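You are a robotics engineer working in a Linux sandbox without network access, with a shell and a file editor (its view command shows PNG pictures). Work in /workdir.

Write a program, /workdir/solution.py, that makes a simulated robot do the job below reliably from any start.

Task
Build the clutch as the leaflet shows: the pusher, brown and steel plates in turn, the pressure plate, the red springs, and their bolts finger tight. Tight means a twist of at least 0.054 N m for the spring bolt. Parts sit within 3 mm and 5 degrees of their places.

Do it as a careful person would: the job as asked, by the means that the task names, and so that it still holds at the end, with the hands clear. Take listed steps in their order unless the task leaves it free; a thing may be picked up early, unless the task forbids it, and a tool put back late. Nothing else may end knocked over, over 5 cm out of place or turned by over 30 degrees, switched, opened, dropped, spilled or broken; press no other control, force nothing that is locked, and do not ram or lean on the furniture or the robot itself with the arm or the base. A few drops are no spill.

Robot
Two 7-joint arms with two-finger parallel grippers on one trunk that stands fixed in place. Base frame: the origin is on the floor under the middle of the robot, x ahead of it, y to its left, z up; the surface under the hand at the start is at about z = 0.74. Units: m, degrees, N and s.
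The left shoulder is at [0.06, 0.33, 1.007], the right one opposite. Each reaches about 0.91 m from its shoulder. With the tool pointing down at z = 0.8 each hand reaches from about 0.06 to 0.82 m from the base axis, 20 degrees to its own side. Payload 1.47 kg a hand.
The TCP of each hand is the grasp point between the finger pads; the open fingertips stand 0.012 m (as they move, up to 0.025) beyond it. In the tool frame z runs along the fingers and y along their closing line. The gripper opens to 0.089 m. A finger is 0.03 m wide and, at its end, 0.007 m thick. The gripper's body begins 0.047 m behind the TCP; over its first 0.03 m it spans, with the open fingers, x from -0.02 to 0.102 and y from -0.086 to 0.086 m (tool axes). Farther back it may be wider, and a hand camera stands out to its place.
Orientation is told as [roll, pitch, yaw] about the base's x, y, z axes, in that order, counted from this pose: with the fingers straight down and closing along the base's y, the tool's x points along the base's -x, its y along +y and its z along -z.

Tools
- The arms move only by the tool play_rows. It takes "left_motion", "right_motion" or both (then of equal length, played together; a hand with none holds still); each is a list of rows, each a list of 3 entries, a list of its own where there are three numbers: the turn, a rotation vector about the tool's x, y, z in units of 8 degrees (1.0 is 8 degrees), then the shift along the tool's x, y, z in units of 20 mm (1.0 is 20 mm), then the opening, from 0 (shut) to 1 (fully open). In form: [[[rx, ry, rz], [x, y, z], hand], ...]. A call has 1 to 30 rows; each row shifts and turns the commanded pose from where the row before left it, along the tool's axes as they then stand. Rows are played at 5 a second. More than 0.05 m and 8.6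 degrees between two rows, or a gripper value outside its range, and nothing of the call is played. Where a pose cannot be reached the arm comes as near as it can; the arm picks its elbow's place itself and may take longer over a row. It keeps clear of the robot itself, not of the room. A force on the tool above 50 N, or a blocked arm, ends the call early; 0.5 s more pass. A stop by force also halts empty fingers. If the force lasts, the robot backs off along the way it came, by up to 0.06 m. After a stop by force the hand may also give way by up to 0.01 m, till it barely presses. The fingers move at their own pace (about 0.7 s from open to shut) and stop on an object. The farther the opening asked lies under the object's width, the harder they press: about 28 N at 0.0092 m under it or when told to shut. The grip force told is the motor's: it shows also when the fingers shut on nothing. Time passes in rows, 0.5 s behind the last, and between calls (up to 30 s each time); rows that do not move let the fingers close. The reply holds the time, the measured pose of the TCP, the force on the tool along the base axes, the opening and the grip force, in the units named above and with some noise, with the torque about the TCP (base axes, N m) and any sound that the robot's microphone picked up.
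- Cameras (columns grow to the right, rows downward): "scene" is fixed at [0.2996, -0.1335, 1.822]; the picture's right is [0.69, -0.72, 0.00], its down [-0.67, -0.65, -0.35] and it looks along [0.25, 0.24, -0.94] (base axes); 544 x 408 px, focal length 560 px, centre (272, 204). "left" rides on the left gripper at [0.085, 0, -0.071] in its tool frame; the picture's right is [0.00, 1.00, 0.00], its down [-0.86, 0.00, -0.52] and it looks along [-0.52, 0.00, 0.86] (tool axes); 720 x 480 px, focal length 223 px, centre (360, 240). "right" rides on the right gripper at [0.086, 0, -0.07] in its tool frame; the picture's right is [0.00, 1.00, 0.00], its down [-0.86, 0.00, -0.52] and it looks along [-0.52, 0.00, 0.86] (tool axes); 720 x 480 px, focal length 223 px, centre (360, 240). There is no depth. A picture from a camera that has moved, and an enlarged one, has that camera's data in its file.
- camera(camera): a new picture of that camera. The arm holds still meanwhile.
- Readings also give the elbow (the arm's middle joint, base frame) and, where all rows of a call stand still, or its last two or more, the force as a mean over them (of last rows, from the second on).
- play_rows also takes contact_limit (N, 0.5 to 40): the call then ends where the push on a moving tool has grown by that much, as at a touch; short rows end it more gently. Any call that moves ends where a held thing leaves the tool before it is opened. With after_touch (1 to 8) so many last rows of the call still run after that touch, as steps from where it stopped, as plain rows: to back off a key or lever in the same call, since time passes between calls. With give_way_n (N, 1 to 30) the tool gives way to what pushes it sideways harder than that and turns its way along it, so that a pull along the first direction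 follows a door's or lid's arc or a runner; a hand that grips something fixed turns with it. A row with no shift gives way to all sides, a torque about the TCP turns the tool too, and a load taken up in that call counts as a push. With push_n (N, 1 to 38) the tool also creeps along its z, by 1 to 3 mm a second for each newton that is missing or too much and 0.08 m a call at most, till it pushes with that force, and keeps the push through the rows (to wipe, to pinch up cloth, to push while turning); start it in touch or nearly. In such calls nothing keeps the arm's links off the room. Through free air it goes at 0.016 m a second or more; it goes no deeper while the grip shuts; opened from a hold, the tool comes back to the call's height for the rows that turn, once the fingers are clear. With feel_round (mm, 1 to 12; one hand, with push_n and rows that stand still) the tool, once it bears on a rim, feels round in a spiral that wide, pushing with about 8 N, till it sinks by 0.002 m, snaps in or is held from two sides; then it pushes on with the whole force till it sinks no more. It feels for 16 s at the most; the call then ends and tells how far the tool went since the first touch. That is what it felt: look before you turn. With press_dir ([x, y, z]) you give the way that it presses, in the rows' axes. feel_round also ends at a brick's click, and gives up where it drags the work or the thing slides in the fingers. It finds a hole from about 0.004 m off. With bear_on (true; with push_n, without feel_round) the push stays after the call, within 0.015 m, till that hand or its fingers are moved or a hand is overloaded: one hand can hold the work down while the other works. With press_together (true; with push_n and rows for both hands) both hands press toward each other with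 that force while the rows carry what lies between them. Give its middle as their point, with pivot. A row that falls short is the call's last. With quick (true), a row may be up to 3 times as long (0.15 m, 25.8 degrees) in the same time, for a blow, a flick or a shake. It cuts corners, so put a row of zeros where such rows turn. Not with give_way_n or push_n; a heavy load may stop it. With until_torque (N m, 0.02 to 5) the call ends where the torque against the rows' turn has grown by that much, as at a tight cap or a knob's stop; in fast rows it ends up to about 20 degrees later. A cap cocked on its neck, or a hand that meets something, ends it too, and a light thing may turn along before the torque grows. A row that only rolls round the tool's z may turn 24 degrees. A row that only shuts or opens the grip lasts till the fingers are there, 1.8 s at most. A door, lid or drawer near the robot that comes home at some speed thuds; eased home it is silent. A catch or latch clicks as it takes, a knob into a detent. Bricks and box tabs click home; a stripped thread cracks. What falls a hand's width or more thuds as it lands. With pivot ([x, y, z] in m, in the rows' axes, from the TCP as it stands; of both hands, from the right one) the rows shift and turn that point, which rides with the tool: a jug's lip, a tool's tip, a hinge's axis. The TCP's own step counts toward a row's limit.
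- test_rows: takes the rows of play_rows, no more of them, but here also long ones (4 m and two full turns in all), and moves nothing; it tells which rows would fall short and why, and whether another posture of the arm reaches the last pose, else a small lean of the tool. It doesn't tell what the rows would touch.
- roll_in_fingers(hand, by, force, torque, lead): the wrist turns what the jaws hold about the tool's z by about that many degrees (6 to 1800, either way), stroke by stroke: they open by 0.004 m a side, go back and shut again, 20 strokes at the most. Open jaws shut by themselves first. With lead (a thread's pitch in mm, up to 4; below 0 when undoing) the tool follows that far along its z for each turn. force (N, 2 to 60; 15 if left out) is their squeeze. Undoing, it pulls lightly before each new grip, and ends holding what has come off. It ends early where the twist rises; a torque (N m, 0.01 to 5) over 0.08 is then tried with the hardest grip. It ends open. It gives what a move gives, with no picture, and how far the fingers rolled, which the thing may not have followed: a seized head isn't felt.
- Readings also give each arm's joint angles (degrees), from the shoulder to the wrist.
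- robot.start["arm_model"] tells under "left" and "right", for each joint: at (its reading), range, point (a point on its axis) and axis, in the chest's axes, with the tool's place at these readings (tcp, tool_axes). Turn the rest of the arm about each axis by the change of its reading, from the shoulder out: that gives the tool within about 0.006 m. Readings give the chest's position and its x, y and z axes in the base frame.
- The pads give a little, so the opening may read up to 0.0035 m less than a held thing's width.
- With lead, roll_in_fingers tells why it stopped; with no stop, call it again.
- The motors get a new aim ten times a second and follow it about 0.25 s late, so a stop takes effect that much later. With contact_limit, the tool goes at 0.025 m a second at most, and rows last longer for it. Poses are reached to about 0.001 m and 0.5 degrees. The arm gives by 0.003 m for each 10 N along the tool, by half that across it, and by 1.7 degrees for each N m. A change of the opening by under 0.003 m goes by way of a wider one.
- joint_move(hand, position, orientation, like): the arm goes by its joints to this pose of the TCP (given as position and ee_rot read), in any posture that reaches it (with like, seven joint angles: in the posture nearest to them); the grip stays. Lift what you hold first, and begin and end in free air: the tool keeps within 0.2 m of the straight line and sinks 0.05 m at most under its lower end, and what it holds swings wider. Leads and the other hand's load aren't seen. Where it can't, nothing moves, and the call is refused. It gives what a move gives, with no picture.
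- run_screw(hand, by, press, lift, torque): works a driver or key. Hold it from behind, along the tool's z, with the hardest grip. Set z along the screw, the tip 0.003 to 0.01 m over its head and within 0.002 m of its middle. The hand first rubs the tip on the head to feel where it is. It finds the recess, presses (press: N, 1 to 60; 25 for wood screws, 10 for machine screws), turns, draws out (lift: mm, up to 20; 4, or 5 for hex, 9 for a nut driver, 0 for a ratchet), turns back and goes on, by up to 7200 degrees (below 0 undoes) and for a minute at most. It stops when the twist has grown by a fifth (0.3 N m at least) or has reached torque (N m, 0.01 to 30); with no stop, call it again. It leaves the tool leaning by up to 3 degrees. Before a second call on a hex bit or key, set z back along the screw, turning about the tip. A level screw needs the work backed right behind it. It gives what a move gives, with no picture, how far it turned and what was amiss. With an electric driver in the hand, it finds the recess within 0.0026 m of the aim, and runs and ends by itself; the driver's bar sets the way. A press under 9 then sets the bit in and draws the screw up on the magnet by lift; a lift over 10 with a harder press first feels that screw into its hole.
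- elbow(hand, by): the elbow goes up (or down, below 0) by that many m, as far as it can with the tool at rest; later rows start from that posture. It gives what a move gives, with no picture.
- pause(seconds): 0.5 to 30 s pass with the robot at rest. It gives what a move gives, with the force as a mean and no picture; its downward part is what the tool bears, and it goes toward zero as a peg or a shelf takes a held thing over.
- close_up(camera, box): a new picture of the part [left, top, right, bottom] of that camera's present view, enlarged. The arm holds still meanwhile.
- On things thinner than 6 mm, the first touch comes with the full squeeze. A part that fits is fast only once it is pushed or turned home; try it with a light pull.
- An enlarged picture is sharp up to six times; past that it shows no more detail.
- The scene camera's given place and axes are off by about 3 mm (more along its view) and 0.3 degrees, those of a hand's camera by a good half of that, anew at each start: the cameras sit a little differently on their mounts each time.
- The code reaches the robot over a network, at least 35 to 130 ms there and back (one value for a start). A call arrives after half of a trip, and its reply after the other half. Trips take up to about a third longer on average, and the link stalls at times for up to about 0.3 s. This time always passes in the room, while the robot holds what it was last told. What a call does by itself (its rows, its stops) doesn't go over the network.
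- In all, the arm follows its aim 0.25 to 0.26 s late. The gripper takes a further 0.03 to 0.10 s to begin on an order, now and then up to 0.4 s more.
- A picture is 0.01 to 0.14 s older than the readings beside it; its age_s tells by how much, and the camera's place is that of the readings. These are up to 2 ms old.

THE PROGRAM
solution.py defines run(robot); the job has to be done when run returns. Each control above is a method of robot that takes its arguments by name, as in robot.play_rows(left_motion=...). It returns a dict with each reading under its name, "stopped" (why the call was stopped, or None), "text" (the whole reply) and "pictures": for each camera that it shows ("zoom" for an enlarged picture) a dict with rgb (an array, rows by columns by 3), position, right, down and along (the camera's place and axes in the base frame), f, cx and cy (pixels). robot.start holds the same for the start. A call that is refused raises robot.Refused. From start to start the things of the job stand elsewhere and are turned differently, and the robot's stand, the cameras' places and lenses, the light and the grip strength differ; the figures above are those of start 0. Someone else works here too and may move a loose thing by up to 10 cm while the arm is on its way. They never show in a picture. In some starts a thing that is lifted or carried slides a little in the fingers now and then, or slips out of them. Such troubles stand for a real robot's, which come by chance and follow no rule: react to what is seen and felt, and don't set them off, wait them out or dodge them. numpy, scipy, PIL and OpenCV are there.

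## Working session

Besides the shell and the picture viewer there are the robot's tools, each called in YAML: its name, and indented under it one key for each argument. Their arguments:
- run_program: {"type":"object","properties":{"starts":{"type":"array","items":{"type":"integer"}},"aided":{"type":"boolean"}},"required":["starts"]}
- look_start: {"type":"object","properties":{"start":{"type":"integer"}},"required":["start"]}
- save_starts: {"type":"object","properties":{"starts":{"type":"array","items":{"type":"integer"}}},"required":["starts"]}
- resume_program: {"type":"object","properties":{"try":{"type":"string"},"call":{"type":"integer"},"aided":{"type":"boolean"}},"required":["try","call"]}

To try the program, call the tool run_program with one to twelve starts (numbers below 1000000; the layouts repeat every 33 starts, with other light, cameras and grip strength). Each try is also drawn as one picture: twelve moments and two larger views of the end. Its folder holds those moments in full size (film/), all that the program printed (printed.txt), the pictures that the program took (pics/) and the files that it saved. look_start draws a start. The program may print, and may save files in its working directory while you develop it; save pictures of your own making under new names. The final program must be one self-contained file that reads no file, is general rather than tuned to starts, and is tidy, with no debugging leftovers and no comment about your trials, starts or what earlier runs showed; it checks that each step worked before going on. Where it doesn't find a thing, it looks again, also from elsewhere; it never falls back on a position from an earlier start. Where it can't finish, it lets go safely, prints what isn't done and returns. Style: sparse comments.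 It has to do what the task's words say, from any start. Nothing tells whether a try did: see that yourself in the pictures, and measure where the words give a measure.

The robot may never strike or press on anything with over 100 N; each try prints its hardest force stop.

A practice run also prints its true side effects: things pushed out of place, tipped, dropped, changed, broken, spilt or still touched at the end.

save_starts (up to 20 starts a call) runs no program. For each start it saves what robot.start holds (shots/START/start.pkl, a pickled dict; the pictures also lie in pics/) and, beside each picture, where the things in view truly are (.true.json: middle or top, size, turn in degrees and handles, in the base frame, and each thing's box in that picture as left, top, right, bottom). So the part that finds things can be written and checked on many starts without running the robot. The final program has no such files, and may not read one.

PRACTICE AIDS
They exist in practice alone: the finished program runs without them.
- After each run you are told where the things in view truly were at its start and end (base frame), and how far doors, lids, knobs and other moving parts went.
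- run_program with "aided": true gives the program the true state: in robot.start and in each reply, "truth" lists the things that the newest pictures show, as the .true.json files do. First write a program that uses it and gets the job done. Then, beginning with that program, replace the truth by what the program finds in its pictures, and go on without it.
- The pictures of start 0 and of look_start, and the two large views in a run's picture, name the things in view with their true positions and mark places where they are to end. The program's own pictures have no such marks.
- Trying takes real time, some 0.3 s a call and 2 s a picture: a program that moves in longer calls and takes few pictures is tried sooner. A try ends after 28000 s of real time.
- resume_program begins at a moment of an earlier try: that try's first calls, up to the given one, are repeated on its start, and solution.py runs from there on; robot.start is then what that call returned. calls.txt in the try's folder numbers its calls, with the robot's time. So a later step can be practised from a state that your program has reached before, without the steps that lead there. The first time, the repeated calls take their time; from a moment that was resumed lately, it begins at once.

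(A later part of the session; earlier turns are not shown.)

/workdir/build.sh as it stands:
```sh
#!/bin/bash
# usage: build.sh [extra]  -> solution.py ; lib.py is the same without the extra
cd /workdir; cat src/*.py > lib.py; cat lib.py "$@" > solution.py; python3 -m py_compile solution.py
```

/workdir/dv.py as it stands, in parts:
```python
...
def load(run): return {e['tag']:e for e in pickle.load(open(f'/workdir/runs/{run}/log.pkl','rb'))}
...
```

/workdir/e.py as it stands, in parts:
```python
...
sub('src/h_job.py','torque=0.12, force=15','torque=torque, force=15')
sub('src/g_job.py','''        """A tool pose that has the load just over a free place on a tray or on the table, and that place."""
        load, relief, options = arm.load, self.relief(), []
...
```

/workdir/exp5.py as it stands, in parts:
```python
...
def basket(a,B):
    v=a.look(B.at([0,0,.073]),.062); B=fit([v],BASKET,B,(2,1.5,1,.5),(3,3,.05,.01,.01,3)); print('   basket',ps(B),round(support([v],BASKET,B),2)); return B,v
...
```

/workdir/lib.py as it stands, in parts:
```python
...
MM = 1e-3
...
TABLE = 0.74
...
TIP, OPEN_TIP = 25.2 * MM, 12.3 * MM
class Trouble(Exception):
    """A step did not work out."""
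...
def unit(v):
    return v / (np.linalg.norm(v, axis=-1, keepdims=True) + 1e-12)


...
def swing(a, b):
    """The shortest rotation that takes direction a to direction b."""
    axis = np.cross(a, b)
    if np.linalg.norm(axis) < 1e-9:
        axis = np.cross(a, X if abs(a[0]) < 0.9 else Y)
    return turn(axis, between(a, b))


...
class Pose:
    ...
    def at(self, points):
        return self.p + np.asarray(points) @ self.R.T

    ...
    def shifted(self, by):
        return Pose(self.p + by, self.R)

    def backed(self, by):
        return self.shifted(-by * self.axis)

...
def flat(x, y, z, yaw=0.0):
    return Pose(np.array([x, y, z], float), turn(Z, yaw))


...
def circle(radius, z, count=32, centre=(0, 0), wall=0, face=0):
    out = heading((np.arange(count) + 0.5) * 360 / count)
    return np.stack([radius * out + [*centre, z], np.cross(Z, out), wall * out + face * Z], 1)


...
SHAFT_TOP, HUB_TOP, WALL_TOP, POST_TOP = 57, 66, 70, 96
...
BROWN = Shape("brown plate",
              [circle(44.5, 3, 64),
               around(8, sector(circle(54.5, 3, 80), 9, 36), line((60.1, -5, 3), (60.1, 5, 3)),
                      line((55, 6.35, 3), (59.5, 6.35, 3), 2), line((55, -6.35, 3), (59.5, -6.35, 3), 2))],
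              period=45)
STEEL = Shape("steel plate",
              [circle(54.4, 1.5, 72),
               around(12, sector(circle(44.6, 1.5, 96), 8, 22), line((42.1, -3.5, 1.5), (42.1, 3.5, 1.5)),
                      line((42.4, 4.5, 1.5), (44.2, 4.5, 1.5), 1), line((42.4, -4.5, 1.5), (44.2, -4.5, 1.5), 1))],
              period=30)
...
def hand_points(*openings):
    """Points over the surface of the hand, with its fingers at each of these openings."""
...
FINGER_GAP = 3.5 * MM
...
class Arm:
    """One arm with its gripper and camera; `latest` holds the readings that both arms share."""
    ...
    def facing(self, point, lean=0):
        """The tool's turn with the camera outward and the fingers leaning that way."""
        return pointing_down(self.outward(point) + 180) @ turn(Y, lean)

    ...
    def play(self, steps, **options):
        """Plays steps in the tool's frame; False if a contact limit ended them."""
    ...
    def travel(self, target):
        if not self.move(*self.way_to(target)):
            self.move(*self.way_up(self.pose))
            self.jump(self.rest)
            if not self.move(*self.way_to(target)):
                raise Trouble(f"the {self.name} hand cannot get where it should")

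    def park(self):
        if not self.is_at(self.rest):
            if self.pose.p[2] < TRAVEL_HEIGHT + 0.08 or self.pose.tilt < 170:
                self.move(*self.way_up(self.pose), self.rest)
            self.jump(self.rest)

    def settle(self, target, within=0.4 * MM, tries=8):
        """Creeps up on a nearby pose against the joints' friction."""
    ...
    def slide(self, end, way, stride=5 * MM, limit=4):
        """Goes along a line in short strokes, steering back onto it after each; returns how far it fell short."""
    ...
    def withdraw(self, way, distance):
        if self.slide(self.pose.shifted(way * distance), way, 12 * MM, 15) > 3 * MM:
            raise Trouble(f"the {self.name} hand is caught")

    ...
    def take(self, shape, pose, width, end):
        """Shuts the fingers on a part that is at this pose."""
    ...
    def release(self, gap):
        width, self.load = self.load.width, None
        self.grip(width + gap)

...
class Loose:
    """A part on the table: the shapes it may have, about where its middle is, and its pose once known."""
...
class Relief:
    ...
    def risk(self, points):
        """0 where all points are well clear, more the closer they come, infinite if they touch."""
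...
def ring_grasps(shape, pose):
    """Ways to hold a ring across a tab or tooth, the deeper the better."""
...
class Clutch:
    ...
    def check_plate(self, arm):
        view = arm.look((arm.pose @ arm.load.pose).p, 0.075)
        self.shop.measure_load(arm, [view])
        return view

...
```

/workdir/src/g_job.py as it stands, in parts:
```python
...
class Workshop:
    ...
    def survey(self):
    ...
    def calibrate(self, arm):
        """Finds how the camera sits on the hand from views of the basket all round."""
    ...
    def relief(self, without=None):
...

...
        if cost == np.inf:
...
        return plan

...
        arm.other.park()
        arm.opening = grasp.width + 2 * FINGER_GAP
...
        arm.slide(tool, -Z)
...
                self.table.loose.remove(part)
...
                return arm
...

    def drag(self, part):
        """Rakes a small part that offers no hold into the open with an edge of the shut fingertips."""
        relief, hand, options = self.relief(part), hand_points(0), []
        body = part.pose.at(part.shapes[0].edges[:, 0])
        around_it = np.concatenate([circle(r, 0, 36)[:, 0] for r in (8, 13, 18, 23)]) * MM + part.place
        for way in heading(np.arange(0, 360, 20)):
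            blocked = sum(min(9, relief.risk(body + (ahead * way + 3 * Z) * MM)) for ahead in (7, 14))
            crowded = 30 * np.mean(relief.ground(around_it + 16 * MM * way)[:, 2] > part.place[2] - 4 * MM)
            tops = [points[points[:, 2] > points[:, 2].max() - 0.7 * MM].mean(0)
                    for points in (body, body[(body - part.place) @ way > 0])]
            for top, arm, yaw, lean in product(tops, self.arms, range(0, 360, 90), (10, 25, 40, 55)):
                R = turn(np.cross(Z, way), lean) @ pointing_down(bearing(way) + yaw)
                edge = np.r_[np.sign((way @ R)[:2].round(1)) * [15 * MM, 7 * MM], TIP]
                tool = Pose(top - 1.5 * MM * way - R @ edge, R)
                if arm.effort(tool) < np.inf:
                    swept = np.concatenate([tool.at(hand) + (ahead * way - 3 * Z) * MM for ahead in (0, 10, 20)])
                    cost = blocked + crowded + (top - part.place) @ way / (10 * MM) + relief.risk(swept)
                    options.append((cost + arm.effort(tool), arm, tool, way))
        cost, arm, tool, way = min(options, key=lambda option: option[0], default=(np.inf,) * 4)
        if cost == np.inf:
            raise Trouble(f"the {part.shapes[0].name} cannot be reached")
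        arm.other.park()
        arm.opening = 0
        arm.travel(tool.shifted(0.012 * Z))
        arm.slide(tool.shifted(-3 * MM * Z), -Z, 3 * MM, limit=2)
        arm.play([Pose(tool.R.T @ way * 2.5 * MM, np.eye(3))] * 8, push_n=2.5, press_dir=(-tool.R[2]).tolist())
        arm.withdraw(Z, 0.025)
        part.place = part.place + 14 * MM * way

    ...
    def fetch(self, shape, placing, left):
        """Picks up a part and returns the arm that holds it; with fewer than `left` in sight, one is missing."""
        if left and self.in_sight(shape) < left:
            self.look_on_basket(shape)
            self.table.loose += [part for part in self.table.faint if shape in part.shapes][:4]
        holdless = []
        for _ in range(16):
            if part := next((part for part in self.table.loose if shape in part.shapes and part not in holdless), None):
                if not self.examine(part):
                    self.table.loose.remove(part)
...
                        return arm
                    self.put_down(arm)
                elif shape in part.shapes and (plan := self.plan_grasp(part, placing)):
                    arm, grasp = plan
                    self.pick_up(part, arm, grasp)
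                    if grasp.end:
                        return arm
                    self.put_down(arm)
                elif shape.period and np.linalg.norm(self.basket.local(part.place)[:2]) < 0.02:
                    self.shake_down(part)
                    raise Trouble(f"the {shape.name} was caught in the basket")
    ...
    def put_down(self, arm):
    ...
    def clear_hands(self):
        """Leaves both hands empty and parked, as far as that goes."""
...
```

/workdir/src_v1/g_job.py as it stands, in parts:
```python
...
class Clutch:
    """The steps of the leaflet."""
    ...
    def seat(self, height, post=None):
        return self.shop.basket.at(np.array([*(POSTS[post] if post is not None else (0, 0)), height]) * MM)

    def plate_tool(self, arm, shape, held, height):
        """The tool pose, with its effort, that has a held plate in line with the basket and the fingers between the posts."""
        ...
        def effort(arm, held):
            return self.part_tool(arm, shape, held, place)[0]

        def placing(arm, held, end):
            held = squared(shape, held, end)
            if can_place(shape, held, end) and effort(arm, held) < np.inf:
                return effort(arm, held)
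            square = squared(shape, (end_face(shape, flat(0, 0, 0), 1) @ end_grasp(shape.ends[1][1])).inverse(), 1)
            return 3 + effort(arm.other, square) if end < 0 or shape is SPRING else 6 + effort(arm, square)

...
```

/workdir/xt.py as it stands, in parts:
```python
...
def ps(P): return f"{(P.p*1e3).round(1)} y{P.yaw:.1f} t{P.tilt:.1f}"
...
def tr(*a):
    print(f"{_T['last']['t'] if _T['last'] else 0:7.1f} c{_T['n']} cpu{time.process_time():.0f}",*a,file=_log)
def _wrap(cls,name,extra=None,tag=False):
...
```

run_program:
  starts: [807,801,740,804]

```text
start 807: the program ran to its end; ended at 189 s after 108 calls; force stops 1, the hardest at 50 N; side effects: none; picture: runs/041_start807/film.png
truly, at the start (base frame, m): clutch basket middle [0.528, 0.11, 0.788], turned -90.0 degrees; friction plate middle [0.479, 0.447, 0.761], turned -86.0 degrees; friction plate middle [0.488, 0.307, 0.761], turned -77.0 degrees; friction plate middle [0.618, 0.456, 0.761], turned -100.0 degrees; friction plate middle [0.628, 0.316, 0.761], turned -81.0 degrees; steel plate middle [0.523, -0.075, 0.761], turned -83.0 degrees; steel plate middle [0.523, -0.215, 0.761], turned -94.0 degrees; steel plate middle [0.663, -0.075, 0.761], turned -78.0 degrees; pressure plate middle [0.663, -0.215, 0.771], turned -80.0 degrees; clutch pusher middle [0.68, 0.139, 0.758], turned 76.0 degrees; clutch spring middle [0.395, 0.176, 0.753], turned -100.0 degrees; clutch spring middle [0.68, 0.016, 0.753], turned -76.0 degrees; clutch spring middle [0.761, 0.043, 0.753], turned -174.0 degrees; clutch spring middle [0.758, 0.124, 0.753], turned -175.0 degrees; spring bolt middle [0.757, 0.238, 0.752], turned -159.0 degrees; spring bolt middle [0.697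, 0.092, 0.764], turned 178.0 degrees
truly, at the end (base frame, m): clutch basket middle [0.528, 0.11, 0.788], turned -90.0 degrees; friction plate middle [0.479, 0.447, 0.761], turned -86.0 degrees; friction plate middle [0.488, 0.307, 0.761], turned -77.0 degrees; friction plate middle [0.618, 0.456, 0.761], turned -100.0 degrees; friction plate middle [0.628, 0.316, 0.761], turned -81.0 degrees; steel plate middle [0.523, -0.075, 0.761], turned -83.0 degrees; steel plate middle [0.319, -0.042, 0.741], turned -135.0 degrees; steel plate middle [0.663, -0.075, 0.761], turned -78.0 degrees; pressure plate middle [0.663, -0.215, 0.771], turned -80.0 degrees; clutch pusher middle [0.68, 0.139, 0.758], turned 76.0 degrees; clutch spring middle [0.395, 0.176, 0.753], turned -100.0 degrees; clutch spring middle [0.68, 0.016, 0.753], turned -76.0 degrees; clutch spring middle [0.761, 0.043, 0.753], turned -174.0 degrees; clutch spring middle [0.758, 0.124, 0.753], turned -175.0 degrees; spring bolt middle [0.757, 0.238, 0.752], turned -159.0 degrees; spring bolt middle [0.697, 0.092, 0.764], turned 178.0 degrees
V 8 [12.8, 9.7] 3 off 0
    pushed tipz 0.0 w 20.0 fz 10.7 g 0.4
    shut tipz 0.3 w 12.6 fz 6.9 g 0.3
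    shut tipz 0.8 w 10.2 fz 9.5 g 0.6
    up tipz 11.8 w 9.5 fz 0.9 g 0.0
    RING 0.94 [321.3 -48.6 740.3] y15.5 t0.1
V 22 [12.8, 9.7, 6.5] 3 off 15
    pushed tipz -1.0 w 21.9 fz 17.6 g 1.9
    shut tipz 0.6 w 12.7 fz 20.4 g 1.3
    shut tipz 0.9 w 9.7 fz 21.4 g 0.5
    shut tipz 0.6 w 1.0 fz 20.6 g 3.8
    up tipz 1.1 w 6.9 fz 1.4 g 0.0
    RING 0.87 [321.4 -47.1 740.1] y15.0 t0.1
V 32 [0.0] 4 off 0
    pushed tipz -0.1 w 19.8 fz 37.2 g 3.5
    shut tipz 0.8 w 0.1 fz 5.6 g 0.7
    up tipz 14.2 w 0.1 fz 0.9 g 22.5
    RING 0.93 [323.3 -45.6 740.3] y14.8 t0.2
V 6 [8.0] 17 off 15
    pushed tipz 0.1 w 19.7 fz 9.1 g 0.1
    shut tipz 0.9 w 8.6 fz 8.3 g 0.3
    up tipz 13.6 w 8.6 fz -0.1 g 0.1
    RING 0.89 [322.3 -44.4 740.4] y15.3 t0.1
V 15 [10.0] 21 off 0
    pushed tipz 0.1 w 20.3 fz 16.9 g 0.9
    shut tipz 0.8 w 8.7 fz 15.6 g 1.0
    up tipz 9.2 w 8.5 fz -0.1 g 0.1
    RING 0.93 [321.6 -43.4 740.2] y15.0 t0.2
V 5 [12.8, 9.7, 6.0] 3 off 15
    pushed tipz -0.1 w 20.2 fz 8.8 g 0.2
    shut tipz 0.3 w 13.4 fz 6.4 g 0.1
    shut tipz 1.3 w 8.5 fz 5.5 g 0.3
    shut tipz 1.4 w 5.3 fz 6.6 g 0.1
    up tipz 14.6 w 6.0 fz -0.4 g 0.0
    RING 0.89 [319.5 -41.7 740.3] y15.4 t0.1

start 801: the program crashed; ended at 71 s after 41 calls; force stops 0; side effects: none; picture: runs/041_start801/film.png
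truly, at the start (base frame, m): clutch basket middle [0.562, 0.094, 0.788], turned -90.0 degrees; friction plate middle [0.485, 0.477, 0.761], turned -82.0 degrees; friction plate middle [0.505, 0.338, 0.761], turned -73.0 degrees; friction plate middle [0.623, 0.497, 0.761], turned -96.0 degrees; friction plate middle [0.644, 0.358, 0.761], turned -77.0 degrees; steel plate middle [0.575, -0.079, 0.761], turned -83.0 degrees; steel plate middle [0.577, -0.219, 0.761], turned -94.0 degrees; steel plate middle [0.715, -0.078, 0.761], turned -78.0 degrees; pressure plate middle [0.717, -0.218, 0.771], turned -80.0 degrees; clutch pusher middle [0.709, 0.202, 0.751], turned 148.0 degrees; clutch spring middle [0.673, 0.041, 0.761], turned 79.0 degrees; clutch spring middle [0.694, 0.131, 0.761], turned 91.0 degrees; clutch spring middle [0.714, 0.073, 0.761], turned -177.0 degrees; clutch spring middle [0.455, 0.0, 0.753], turned -100.0 degrees; spring bolt middle [0.803, 0.167, 0.752], turned -176.0 degrees; spring bolt middle [0.804, 0.056, 0.752], turned 30.0 degrees
truly, at the end (base frame, m): clutch basket middle [0.562, 0.094, 0.788], turned -90.0 degrees; friction plate middle [0.485, 0.477, 0.761], turned -82.0 degrees; friction plate middle [0.505, 0.338, 0.761], turned -73.0 degrees; friction plate middle [0.623, 0.497, 0.761], turned -96.0 degrees; friction plate middle [0.644, 0.358, 0.761], turned -77.0 degrees; steel plate middle [0.575, -0.079, 0.761], turned -83.0 degrees; steel plate middle [0.577, -0.219, 0.761], turned -94.0 degrees; steel plate middle [0.715, -0.078, 0.761], turned -78.0 degrees; pressure plate middle [0.717, -0.218, 0.771], turned -80.0 degrees; clutch pusher middle [0.709, 0.202, 0.751], turned 148.0 degrees; clutch spring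 middle [0.673, 0.041, 0.761], turned 79.0 degrees; clutch spring middle [0.694, 0.131, 0.761], turned 91.0 degrees; clutch spring middle [0.714, 0.073, 0.761], turned -177.0 degrees; clutch spring middle [0.455, 0.0, 0.753], turned -100.0 degrees; spring bolt middle [0.803, 0.167, 0.752], turned -176.0 degrees; spring bolt middle [0.804, 0.056, 0.752], turned 30.0 degrees
Traceback (most recent call last):
  File "solution.py", line 1795, in run
    shop.examine(part); a,g=shop.plan_grasp(part,placing); shop.pick_up(part,a,g)
                        ^^^
TypeError: cannot unpack non-iterable NoneType object

start 740: the program ran to its end; ended at 181 s after 106 calls; force stops 2, the hardest at 50 N; side effects: none; picture: runs/041_start740/film.png
truly, at the start (base frame, m): clutch basket middle [0.528, 0.06, 0.788], turned -90.0 degrees; friction plate middle [0.523, 0.385, 0.761], turned -90.0 degrees; friction plate middle [0.523, 0.245, 0.761], turned -81.0 degrees; friction plate middle [0.663, 0.385, 0.761], turned -104.0 degrees; friction plate middle [0.663, 0.245, 0.761], turned -85.0 degrees; steel plate middle [0.543, -0.126, 0.761], turned -80.0 degrees; steel plate middle [0.551, -0.266, 0.761], turned -91.0 degrees; steel plate middle [0.683, -0.119, 0.761], turned -75.0 degrees; pressure plate middle [0.691, -0.258, 0.771], turned -77.0 degrees; clutch pusher middle [0.761, 0.353, 0.751], turned 121.0 degrees; clutch spring middle [0.767, 0.308, 0.753], turned -75.0 degrees; clutch spring middle [0.408, 0.107, 0.753], turned -98.0 degrees; clutch spring middle [0.615, 0.085, 0.753], turned 41.0 degrees; clutch spring middle [0.622, 0.138, 0.753], turned 97.0 degrees; spring bolt middle [0.427, 0.191, 0.752], turned -50.0 degrees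; spring bolt middle [0.678, 0.079, 0.76], turned -10.0 degrees
truly, at the end (base frame, m): clutch basket middle [0.528, 0.06, 0.788], turned -90.0 degrees; friction plate middle [0.523, 0.385, 0.761], turned -90.0 degrees; friction plate middle [0.523, 0.245, 0.761], turned -81.0 degrees; friction plate middle [0.663, 0.385, 0.761], turned -104.0 degrees; friction plate middle [0.663, 0.245, 0.761], turned -85.0 degrees; steel plate middle [0.543, -0.126, 0.761], turned -80.0 degrees; steel plate middle [0.318, -0.042, 0.741], turned -134.0 degrees; steel plate middle [0.683, -0.119, 0.761], turned -75.0 degrees; pressure plate middle [0.691, -0.258, 0.771], turned -77.0 degrees; clutch pusher middle [0.761, 0.353, 0.751], turned 121.0 degrees; clutch spring middle [0.767, 0.308, 0.753], turned -75.0 degrees; clutch spring middle [0.408, 0.107, 0.753], turned -98.0 degrees; clutch spring middle [0.615, 0.085, 0.753], turned 41.0 degrees; clutch spring middle [0.622, 0.138, 0.753], turned 97.0 degrees; spring bolt middle [0.427, 0.191, 0.752], turned -50.0 degrees; spring bolt middle [0.678, 0.079, 0.76], turned -10.0 degrees
V 8 [12.3] 3 off 0
    pushed tipz 0.1 w 20.2 fz 9.6 g 0.0
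    shut tipz 0.0 w 12.5 fz 6.1 g 1.6
    up tipz 13.1 w 12.2 fz 0.4 g 0.1
    RING 0.88 [321.  -48.9 740. ] y15.3 t0.1
V 8 [11.3] 3 off 15
    pushed tipz 0.0 w 19.8 fz 11.2 g 0.0
    shut tipz 0.6 w 11.5 fz 7.8 g 0.1
    up tipz 12.9 w 11.1 fz 0.0 g 0.0
    RING 0.86 [319.  -47.3 740.2] y15.4 t0.1
V 8 [12.8, 9.7] 3 off 0
    pushed tipz 0.1 w 20.0 fz 9.6 g 0.1
    shut tipz 0.1 w 12.9 fz 10.1 g 0.6
    shut tipz 1.0 w 4.8 fz 7.5 g 0.8
    up tipz 13.6 w 9.8 fz -0.6 g 0.1
    RING 0.88 [318.6 -46.8 740.1] y15.5 t0.2
V 22 [12.8, 9.7, 6.5] 3 off 15
    pushed tipz -0.1 w 21.1 fz 24.4 g 1.6
    shut tipz 1.0 w 11.4 fz 4.0 g 0.1
    shut tipz 0.9 w 4.9 fz 19.3 g 1.5
    shut tipz 0.9 w 4.9 fz 20.6 g 1.5
    up tipz 9.1 w 4.9 fz 0.2 g 0.1
    RING 0.86 [318.9 -44.6 740. ] y15.6 t0.1
V 32 [0.0] 4 off 0
    pushed tipz -0.2 w 22.1 fz 37.1 g 4.0
    shut tipz 0.7 w 0.0 fz 0.3 g 21.4
    up tipz 4.2 w 0.0 fz 0.2 g 21.1
    RING 0.85 [318.9 -42.9 739.8] y15.7 t0.2
V 6 [8.0] 17 off 15
    pushed tipz 0.2 w 20.1 fz 7.1 g 0.1
    shut tipz 1.0 w 8.5 fz 6.1 g 0.2
    up tipz 13.7 w 8.5 fz -0.1 g 0.0
    RING 0.86 [318.2 -42.2 739.8] y15.6 t0.1

start 804: the program ran to its end; ended at 184 s after 113 calls; force stops 3, the hardest at 50 N; side effects: none; picture: runs/041_start804/film.png
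truly, at the start (base frame, m): clutch basket middle [0.49, 0.069, 0.788], turned 174.0 degrees; friction plate middle [0.451, 0.393, 0.761], turned -88.0 degrees; friction plate middle [0.455, 0.253, 0.761], turned -79.0 degrees; friction plate middle [0.591, 0.397, 0.761], turned -102.0 degrees; friction plate middle [0.595, 0.257, 0.761], turned -83.0 degrees; steel plate middle [0.494, -0.14, 0.761], turned -78.0 degrees; steel plate middle [0.505, -0.279, 0.761], turned -89.0 degrees; steel plate middle [0.633, -0.129, 0.761], turned -73.0 degrees; pressure plate middle [0.644, -0.268, 0.771], turned -75.0 degrees; clutch pusher middle [0.626, 0.035, 0.751], turned 108.0 degrees; clutch spring middle [0.621, -0.035, 0.748], turned -45.0 degrees; clutch spring middle [0.747, -0.103, 0.753], turned 11.0 degrees; clutch spring middle [0.672, 0.04, 0.761], turned 90.0 degrees; clutch spring middle [0.752, 0.054, 0.753], turned -69.0 degrees; spring bolt middle [0.716, 0.122, 0.764], turned 90.0 degrees; spring bolt middle [0.61, 0.146, 0.752], turned -130.0 degrees
truly, at the end (base frame, m): clutch basket middle [0.49, 0.069, 0.788], turned 174.0 degrees; friction plate middle [0.451, 0.393, 0.761], turned -88.0 degrees; friction plate middle [0.455, 0.253, 0.761], turned -79.0 degrees; friction plate middle [0.591, 0.397, 0.761], turned -102.0 degrees; friction plate middle [0.595, 0.257, 0.761], turned -83.0 degrees; steel plate middle [0.494, -0.14, 0.761], turned -78.0 degrees; steel plate middle [0.319, -0.044, 0.741], turned -136.0 degrees; steel plate middle [0.633, -0.129, 0.761], turned -73.0 degrees; pressure plate middle [0.644, -0.268, 0.771], turned -75.0 degrees; clutch pusher middle [0.626, 0.035, 0.751], turned 108.0 degrees; clutch spring middle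 [0.621, -0.035, 0.748], turned -45.0 degrees; clutch spring middle [0.747, -0.103, 0.753], turned 11.0 degrees; clutch spring middle [0.672, 0.04, 0.761], turned 90.0 degrees; clutch spring middle [0.752, 0.054, 0.753], turned -69.0 degrees; spring bolt middle [0.716, 0.122, 0.764], turned 90.0 degrees; spring bolt middle [0.61, 0.146, 0.752], turned -130.0 degrees
V 8 [12.8, 9.7] 3 off 15
    pushed tipz 0.1 w 20.0 fz 7.4 g 0.1
    shut tipz 0.1 w 12.3 fz 10.7 g 0.1
    shut tipz 1.2 w 8.9 fz 7.5 g 1.6
    up tipz 14.1 w 8.4 fz 0.5 g 0.1
    RING 0.85 [318.6 -50.3 739.9] y14.4 t0.2
V 22 [12.8, 9.7, 6.5] 3 off 0
    pushed tipz 0.2 w 20.6 fz 0.9 g 0.1
    shut tipz 0.0 w 12.8 fz 25.0 g 0.3
    shut tipz 0.3 w 10.6 fz 21.2 g 1.8
    shut tipz 1.1 w 6.0 fz 22.1 g 3.4
    up tipz 1.5 w 5.5 fz -0.1 g 0.1
    RING 0.86 [319.5 -48.2 739.9] y13.8 t0.1
V 32 [0.0] 4 off 15
    pushed tipz 0.4 w 20.8 fz 0.7 g 0.2
    shut tipz 0.4 w 0.0 fz 29.5 g 22.5
    up tipz 3.0 w 0.0 fz 1.1 g 22.6
    RING 0.83 [319.6 -45.1 739.9] y14.0 t0.2
V 6 [8.0] 17 off 0
    pushed tipz 0.0 w 20.2 fz 5.9 g 0.1
    shut tipz 1.1 w 7.8 fz 2.8 g 0.0
    up tipz 14.6 w 7.8 fz 0.2 g 0.0
    RING 0.87 [319.1 -45.  739.8] y14.0 t0.0
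V 15 [10.0] 21 off 15
    pushed tipz 0.2 w 17.4 fz 15.8 g 1.7
    shut tipz 0.1 w 15.5 fz 0.4 g 0.1
    up tipz 13.9 w 9.1 fz 0.9 g 0.0
    RING 0.85 [319.1 -45.  739.9] y14.1 t0.2
V 5 [12.8, 9.7, 6.0] 3 off 0
    pushed tipz 0.0 w 20.0 fz 7.7 g 0.2
    shut tipz -0.2 w 12.3 fz 3.2 g 0.0
    shut tipz 1.1 w 9.0 fz 4.4 g 1.0
    shut tipz 1.1 w 4.2 fz 4.9 g 0.0
    up tipz 15.1 w 5.4 fz 0.4 g 0.0
    RING 0.87 [318.8 -44.1 739.6] y13.7 t0.1
```

```bash
cd /workdir; cut -c1-90 o1.txt; grep -n -A14 "^def finger_boxes" src/b_shapes.py; grep -n -A14 "^def hand_points" src/b_shapes.py; grep -n -E "^[A-Z_, ]+ = " src/b_shapes.py | cut -c1-170
```

```text
dict_keys(['position', 'right', 'down', 'along', 'f', 'cx', 'cy', 'age_s', 'file'])
102
96 True [469.  18. 740.] 91 0.54 [('pre', [518, -86, 753])] faint [[641, -237, 763], [660,
90 True [469.  17. 740.] 91 0.61 [('pre', [518, -86, 753])] faint [[643, -238, 763], [662,
84 True [469.  17. 740.] 91 0.66 [('pre', [518, -86, 753])] faint [[644, -238, 763], [472,
78 True [469.  18. 740.] 91 0.62 [('pre', [518, -84, 753])] faint [[641, -237, 763], [661,
72 True [469.  17. 740.] 91 0.6 [('pre', [518, -86, 753])] faint [[642, -236, 763], [471, 
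66 True [469.  18. 740.] 91 0.62 [('pre', [518, -86, 753])] faint [[644, -237, 763], [663,
60 True [469.  17. 740.] 91 0.65 [('pre', [518, -86, 753])] faint [[472, -242, 763], [644,
runs/039_start792 [467. 118. 740.] 0
runs/039_start795 [469.  17. 740.] 91
runs/039_start798 [415.  12. 740.] 8
runs/039_start801 [563.  96. 740.] 90
runs/039_start804 [488.  67. 740.] 174
runs/039_start807 [526. 111. 740.] 90
runs/039_start816 [525.  61. 740.] 90
runs/039_start819 [463.  46. 740.] 172
runs/039_start821 [584. 120. 740.] 88
runs/039_start822 [578.   9. 740.] 90
134:def finger_boxes(opening):
135-    """Lower and upper corners, in the tool frame, of the boxes that make up both fingers."""
136-    boxes = np.array([[[-15, 0, -40], [15, 7, 0]], [[-8, 0, -40], [8, 13.3, -8]], [[-15, 0, -60], [15, 19, -40]]]) * MM
137-    tip = (np.sqrt(55 ** 2 - (opening / MM / 2 - 9) ** 2) - 29.7) * MM
138-    boxes = boxes + [0, opening / 2, tip]
139-    return np.concatenate([boxes, np.sort(boxes * [1, -1, 1], 1)])
140-
141-
142-def hand_points(*openings):
143-    """Points over the surface of the hand, with its fingers at each of these openings."""
144-    clouds = []
145-    for boxes, spacing in [(finger_boxes(opening), 4 * MM) for opening in openings] + [(HAND_BOXES, 16 * MM)]:
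146-        for low, high in boxes:
147-            ticks = [np.linspace(a, b, int((b - a) / spacing) + 2) for a, b in zip(low, high)]
148-            points = np.stack(np.meshgrid(*ticks), -1).reshape(-1, 3)
142:def hand_points(*openings):
143-    """Points over the surface of the hand, with its fingers at each of these openings."""
144-    clouds = []
145-    for boxes, spacing in [(finger_boxes(opening), 4 * MM) for opening in openings] + [(HAND_BOXES, 16 * MM)]:
146-        for low, high in boxes:
147-            ticks = [np.linspace(a, b, int((b - a) / spacing) + 2) for a, b in zip(low, high)]
148-            points = np.stack(np.meshgrid(*ticks), -1).reshape(-1, 3)
149-            clouds.append(points[((points == low) | (points == high)).any(1)])
150-    return np.concatenate(clouds)
73:FIRST_PLATE, PUSHER_SEAT, SPRING_SEAT, BOLT_SEAT = 43.5, 45.5, 70, 82
74:SHAFT_TOP, HUB_TOP, WALL_TOP, POST_TOP = 57, 66, 70, 96
75:POSTS = [tuple(25.46 * heading(45 + 90 * k)[:2]) for k in range(4)]
76:POST_SOLIDS = [(*p, 5, 42, POST_TOP - 0.6) for p in POSTS]
84:HUB = Shape("hub", [circle(3, POST_TOP - 0.6, 20, p) for p in POSTS]
86:BORE = Shape("bore", [circle(3.7, SHAFT_TOP - 1, 20)])
87:WALL_EDGES = around(8, sector(circle(61, WALL_TOP - 1, 80), 9, 36))
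88:WALL = Shape("wall", [WALL_EDGES])
89:BASKET = Shape("basket", [rectangle(-82, 82, -72, 72, 11), WALL_EDGES], solids=[(0, 0, 68, 11, 36), (0, 0, 60, 36, 68)])
91:BROWN = Shape("brown plate",
96:STEEL = Shape("steel plate",
101:COVER = Shape("pressure plate",
105:RIMS = [Shape("rim", [circle(54.5, z, 64)]) for z in (23, 10)]
107:BOLT = Shape("bolt", [circle(2.5, 0.2, 12), circle(9.5, 14, 36), circle(9.5, 15.6, 36), circle(5.2, 23.2, 20)],
110:PUSHER = Shape("pusher", [circle(3.1, 0.2, 14), circle(8.5, 12, 36), circle(8.5, 20, 36), circle(7.5, 21, 32)],
112:SPRING = Shape("spring", [circle(8.5, 0, 36), circle(8.5, 26, 36), circle(5.75, 0, 24, face=-1), circle(5.75, 26, 24, face=1)],
116:TRAY_BLOCKS = [(-138, 138, -138, 138, 8)] + [(-133, 133, y - 4, y + 4, 20) for y in (-100, -40, 40, 100)]
117:RACK_BLOCKS = [(-50, 50, -83, 83, 8), (18, 50, -83, 83, 25), (-50, -30, -14, 14, 25)]
118:RACK_PEGS = [(-10, y, 4.5, 16) for y in (-63, -21, 21, 63)]
119:LEAFLET_BLOCKS = [(x, 250, -212, 212, 1.8 * (x + 1)) for x in range(0, 150)]
120:BASE_BLOCKS = [(-82, 82, -72, 72, 12)]
121:BASKET_PEGS = ([(0, 0, 68, 36), (0, 0, 8.5, HUB_TOP + 1)] + [(*p, 5, POST_TOP) for p in POSTS]
123:COVER_PEGS = [(0, 0, 52, 12), (0, 0, 11, 23)]
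124:RING_PEGS = [(*51 * heading(a)[:2], 10, 3) for a in range(0, 360, 10)]
125:LEAFLET = Shape("leaflet", [line((1, -200, 1), (1, 200, 1), 200)])
126:TRAY = Shape("tray", [rectangle(*block) for block in TRAY_BLOCKS])
127:RACK = Shape("rack", [rectangle(*block) for block in RACK_BLOCKS] + [circle(r, z, 8, (x, y)) for x, y, r, z in RACK_PEGS]
130:HAND_BOXES = np.array([[[-20, -58, -60], [20, 58, -43]], [[-35, -52, -100], [35, 52, -47]], [[-52, -30, -110], [0, 30, -60]],
```

```bash
cd /workdir; tail -7 runs/041_start801/trace.txt | cut -c1-420; python3 - <<'E'
def sub(f,a,b):
    s=open(f).read(); assert s.count(a)==1,(f,a,s.count(a)); open(f,'w').write(s.replace(a,b))
sub('src/g_job.py','''    def drag(self, part):''','''    def plan_pull(self, shape, pose, relief):
        """The arm, the grasp and the free way for drawing a flat-lying ring toward the robot."""
        hand, options = hand_points(20 * MM), []
        for grasp in ring_grasps(shape, pose):
            tool, way = grasp.tool, unit((grasp.tool.p - pose.p) * [1, 1, 0])
            if way[0] < -0.93 and tool.p[2] > TABLE + TIP:
                shifts = np.linspace(0, (0.18 - tool.p[0]) / way[0], 16)[:, None] * way
                body = np.r_[pose.at(circle(50, 0)[:, 0] * MM), tool.at(hand)] + 4 * MM * Z
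                cost = grasp.cost + 30 * way[0] + relief.risk((body + shifts[:, None]).reshape(-1, 3))
                options += [(cost + max(arm.effort(tool.shifted(shift)) for shift in shifts), arm, grasp, way) for arm in self.arms]
        cost, *plan = min(options, key=lambda option: option[0], default=(np.inf,))
        if cost == np.inf:
            raise Trouble(f"the {shape.name} has no free way to the table's edge")
        return plan

    def take_at_edge(self, part):
        """Draws a ring that is too thin to pinch along the table until the fingers sink past its edge, and takes it there."""
        shape, pose = part.shapes[0], flat(*part.place[:2], TABLE, part.pose.yaw)
        arm, grasp, way = self.plan_pull(shape, pose, self.relief(part))
        tool, step = grasp.tool, Pose(grasp.tool.R.T @ way * 3 * MM, np.eye(3))
        arm.other.park()
        arm.opening = grasp.width + 2 * FINGER_GAP
        arm.travel(tool.backed(0.02))
        arm.settle(tool.backed(0.008), 0.8 * MM, 3)
        arm.slide(tool, -Z)
        for _ in range(int((tool.p[0] - 0.1) / (9 * MM))):
            arm.play([step] * 3, push_n=2.5)
            if arm.pose.p[2] < TABLE + TIP - 2 * MM:
                arm.settle(Pose(np.r_[(arm.pose @ step).p[:2], TABLE + TIP - 7 * MM], tool.R), 0.8 * MM, 3)
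                arm.take(shape, pose.shifted((arm.pose.p - tool.p) * [1, 1, 0]), grasp.width, 1)
                self.table.loose.remove(part)
                arm.withdraw(Z, 0.03)
                return arm
        arm.withdraw(Z, 0.03)
        raise Trouble("the table's edge cannot be felt")

    def drag(self, part):''')
sub('src/g_job.py','''                elif shape in part.shapes and (plan :=''','''                elif shape is STEEL and part.place[2] < TABLE + 2.5 * MM:
                    arm = self.take_at_edge(part)
                    if placing(arm, arm.load) < np.inf:
                        return arm
                    self.put_down(arm)
                elif shape in part.shapes and (plan :=''')
E
cat > x14.py <<'E'


def run(robot):
    C=Clutch(robot); shop=C.shop
    shop.survey()
    for a in shop.arms: shop.calibrate(a)
    k=int(round(shop.basket.p[1]*100)); shape=BROWN if k in (1,7) else STEEL
    print(k,shape.name)
    for _ in range(2):
        try:
            arm=shop.fetch(shape,lambda a,l:0,0)
            spot=np.array([0.32,{2:-.25,6:-.15,9:0.03,11:-0.07}.get(k,-0.06) if shape is STEEL else 0.25,TABLE])
            R=arm.facing(spot); R=swing(R@arm.load.pose.axis,Z)@R
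            T=Pose(spot-R@arm.load.pose.p,R); T=T.shifted(Z*max(0,TABLE+1.5*MM+TIP-T.p[2]))
            arm.travel(T.shifted(.02*Z)); arm.slide(T,-Z,10*MM); arm.release(7*MM); arm.withdraw(Z,.02); break
        except Trouble as e: print('setup',e); shop.clear_hands()
    shop.table.loose=[Loose([shape],spot+MM*Z)]+[p for p in shop.table.loose if shape not in p.shapes]
    _pl=Arm.play
    def pl(self,steps,**o):
        r=_pl(self,steps,**o)
        if 'push_n' in o: tr('push',self.name,ps(self.pose),self.latest[self.name+'_wrist_force'])
        return r
    Arm.play=pl
    _wrap(Workshop,'take_at_edge',lambda s,p:'',True); _wrap(Workshop,'plan_pull')
    try:
        arm=shop.fetch(shape,partial(C.placing,C.seat(POST_TOP+70)),0); print('taken',arm.name,ps(arm.pose),arm.width,ps(arm.load.pose))
        C.check_plate(arm); print(' held',ps(arm.load.pose))
        arm.travel(C.plate_tool(arm,POST_TOP+45)); C.check_plate(arm); print(' held',ps(arm.load.pose))
    except Trouble as e: print('TROUBLE',e)
E
./build.sh xt.py x14.py
```

```text
   68.1 c36 cpu9    note right play_rows {'right hand out of reach, approached as far as the arm can': 'row 1 (row 1: joint 4 at its end (1 is at the shoulder); sho'}
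   69.2 c38 cpu9    note right play_rows {'right hand out of reach, approached as far as the arm can': 'row 1 (row 1: joint 4 at its end (1 is at the shoulder); sho'}
   69.2 c39 cpu10   recognise_plate (v13, v14, v15) steel plate [ 0.578 -0.218  0.763] [0. 0. 1.] -> (0.6627, steel plate, [ 576.3 -218.7  759.9] y26.4 t0.1) 
   69.2 c39 cpu10   examine  ['steel plate']@[ 576. -219.  761.] -> True 
   69.2 c40 cpu11    would not reach right [ 528.6 -217.   775.6] y87.9 t179.9
   69.2 c41 cpu11    would not reach right [ 528.5 -219.5  775.6] y-89.1 t179.9
   69.2 c41 cpu11   plan_grasp  ['steel plate']@[ 576. -219.  761.]  -> None 
```

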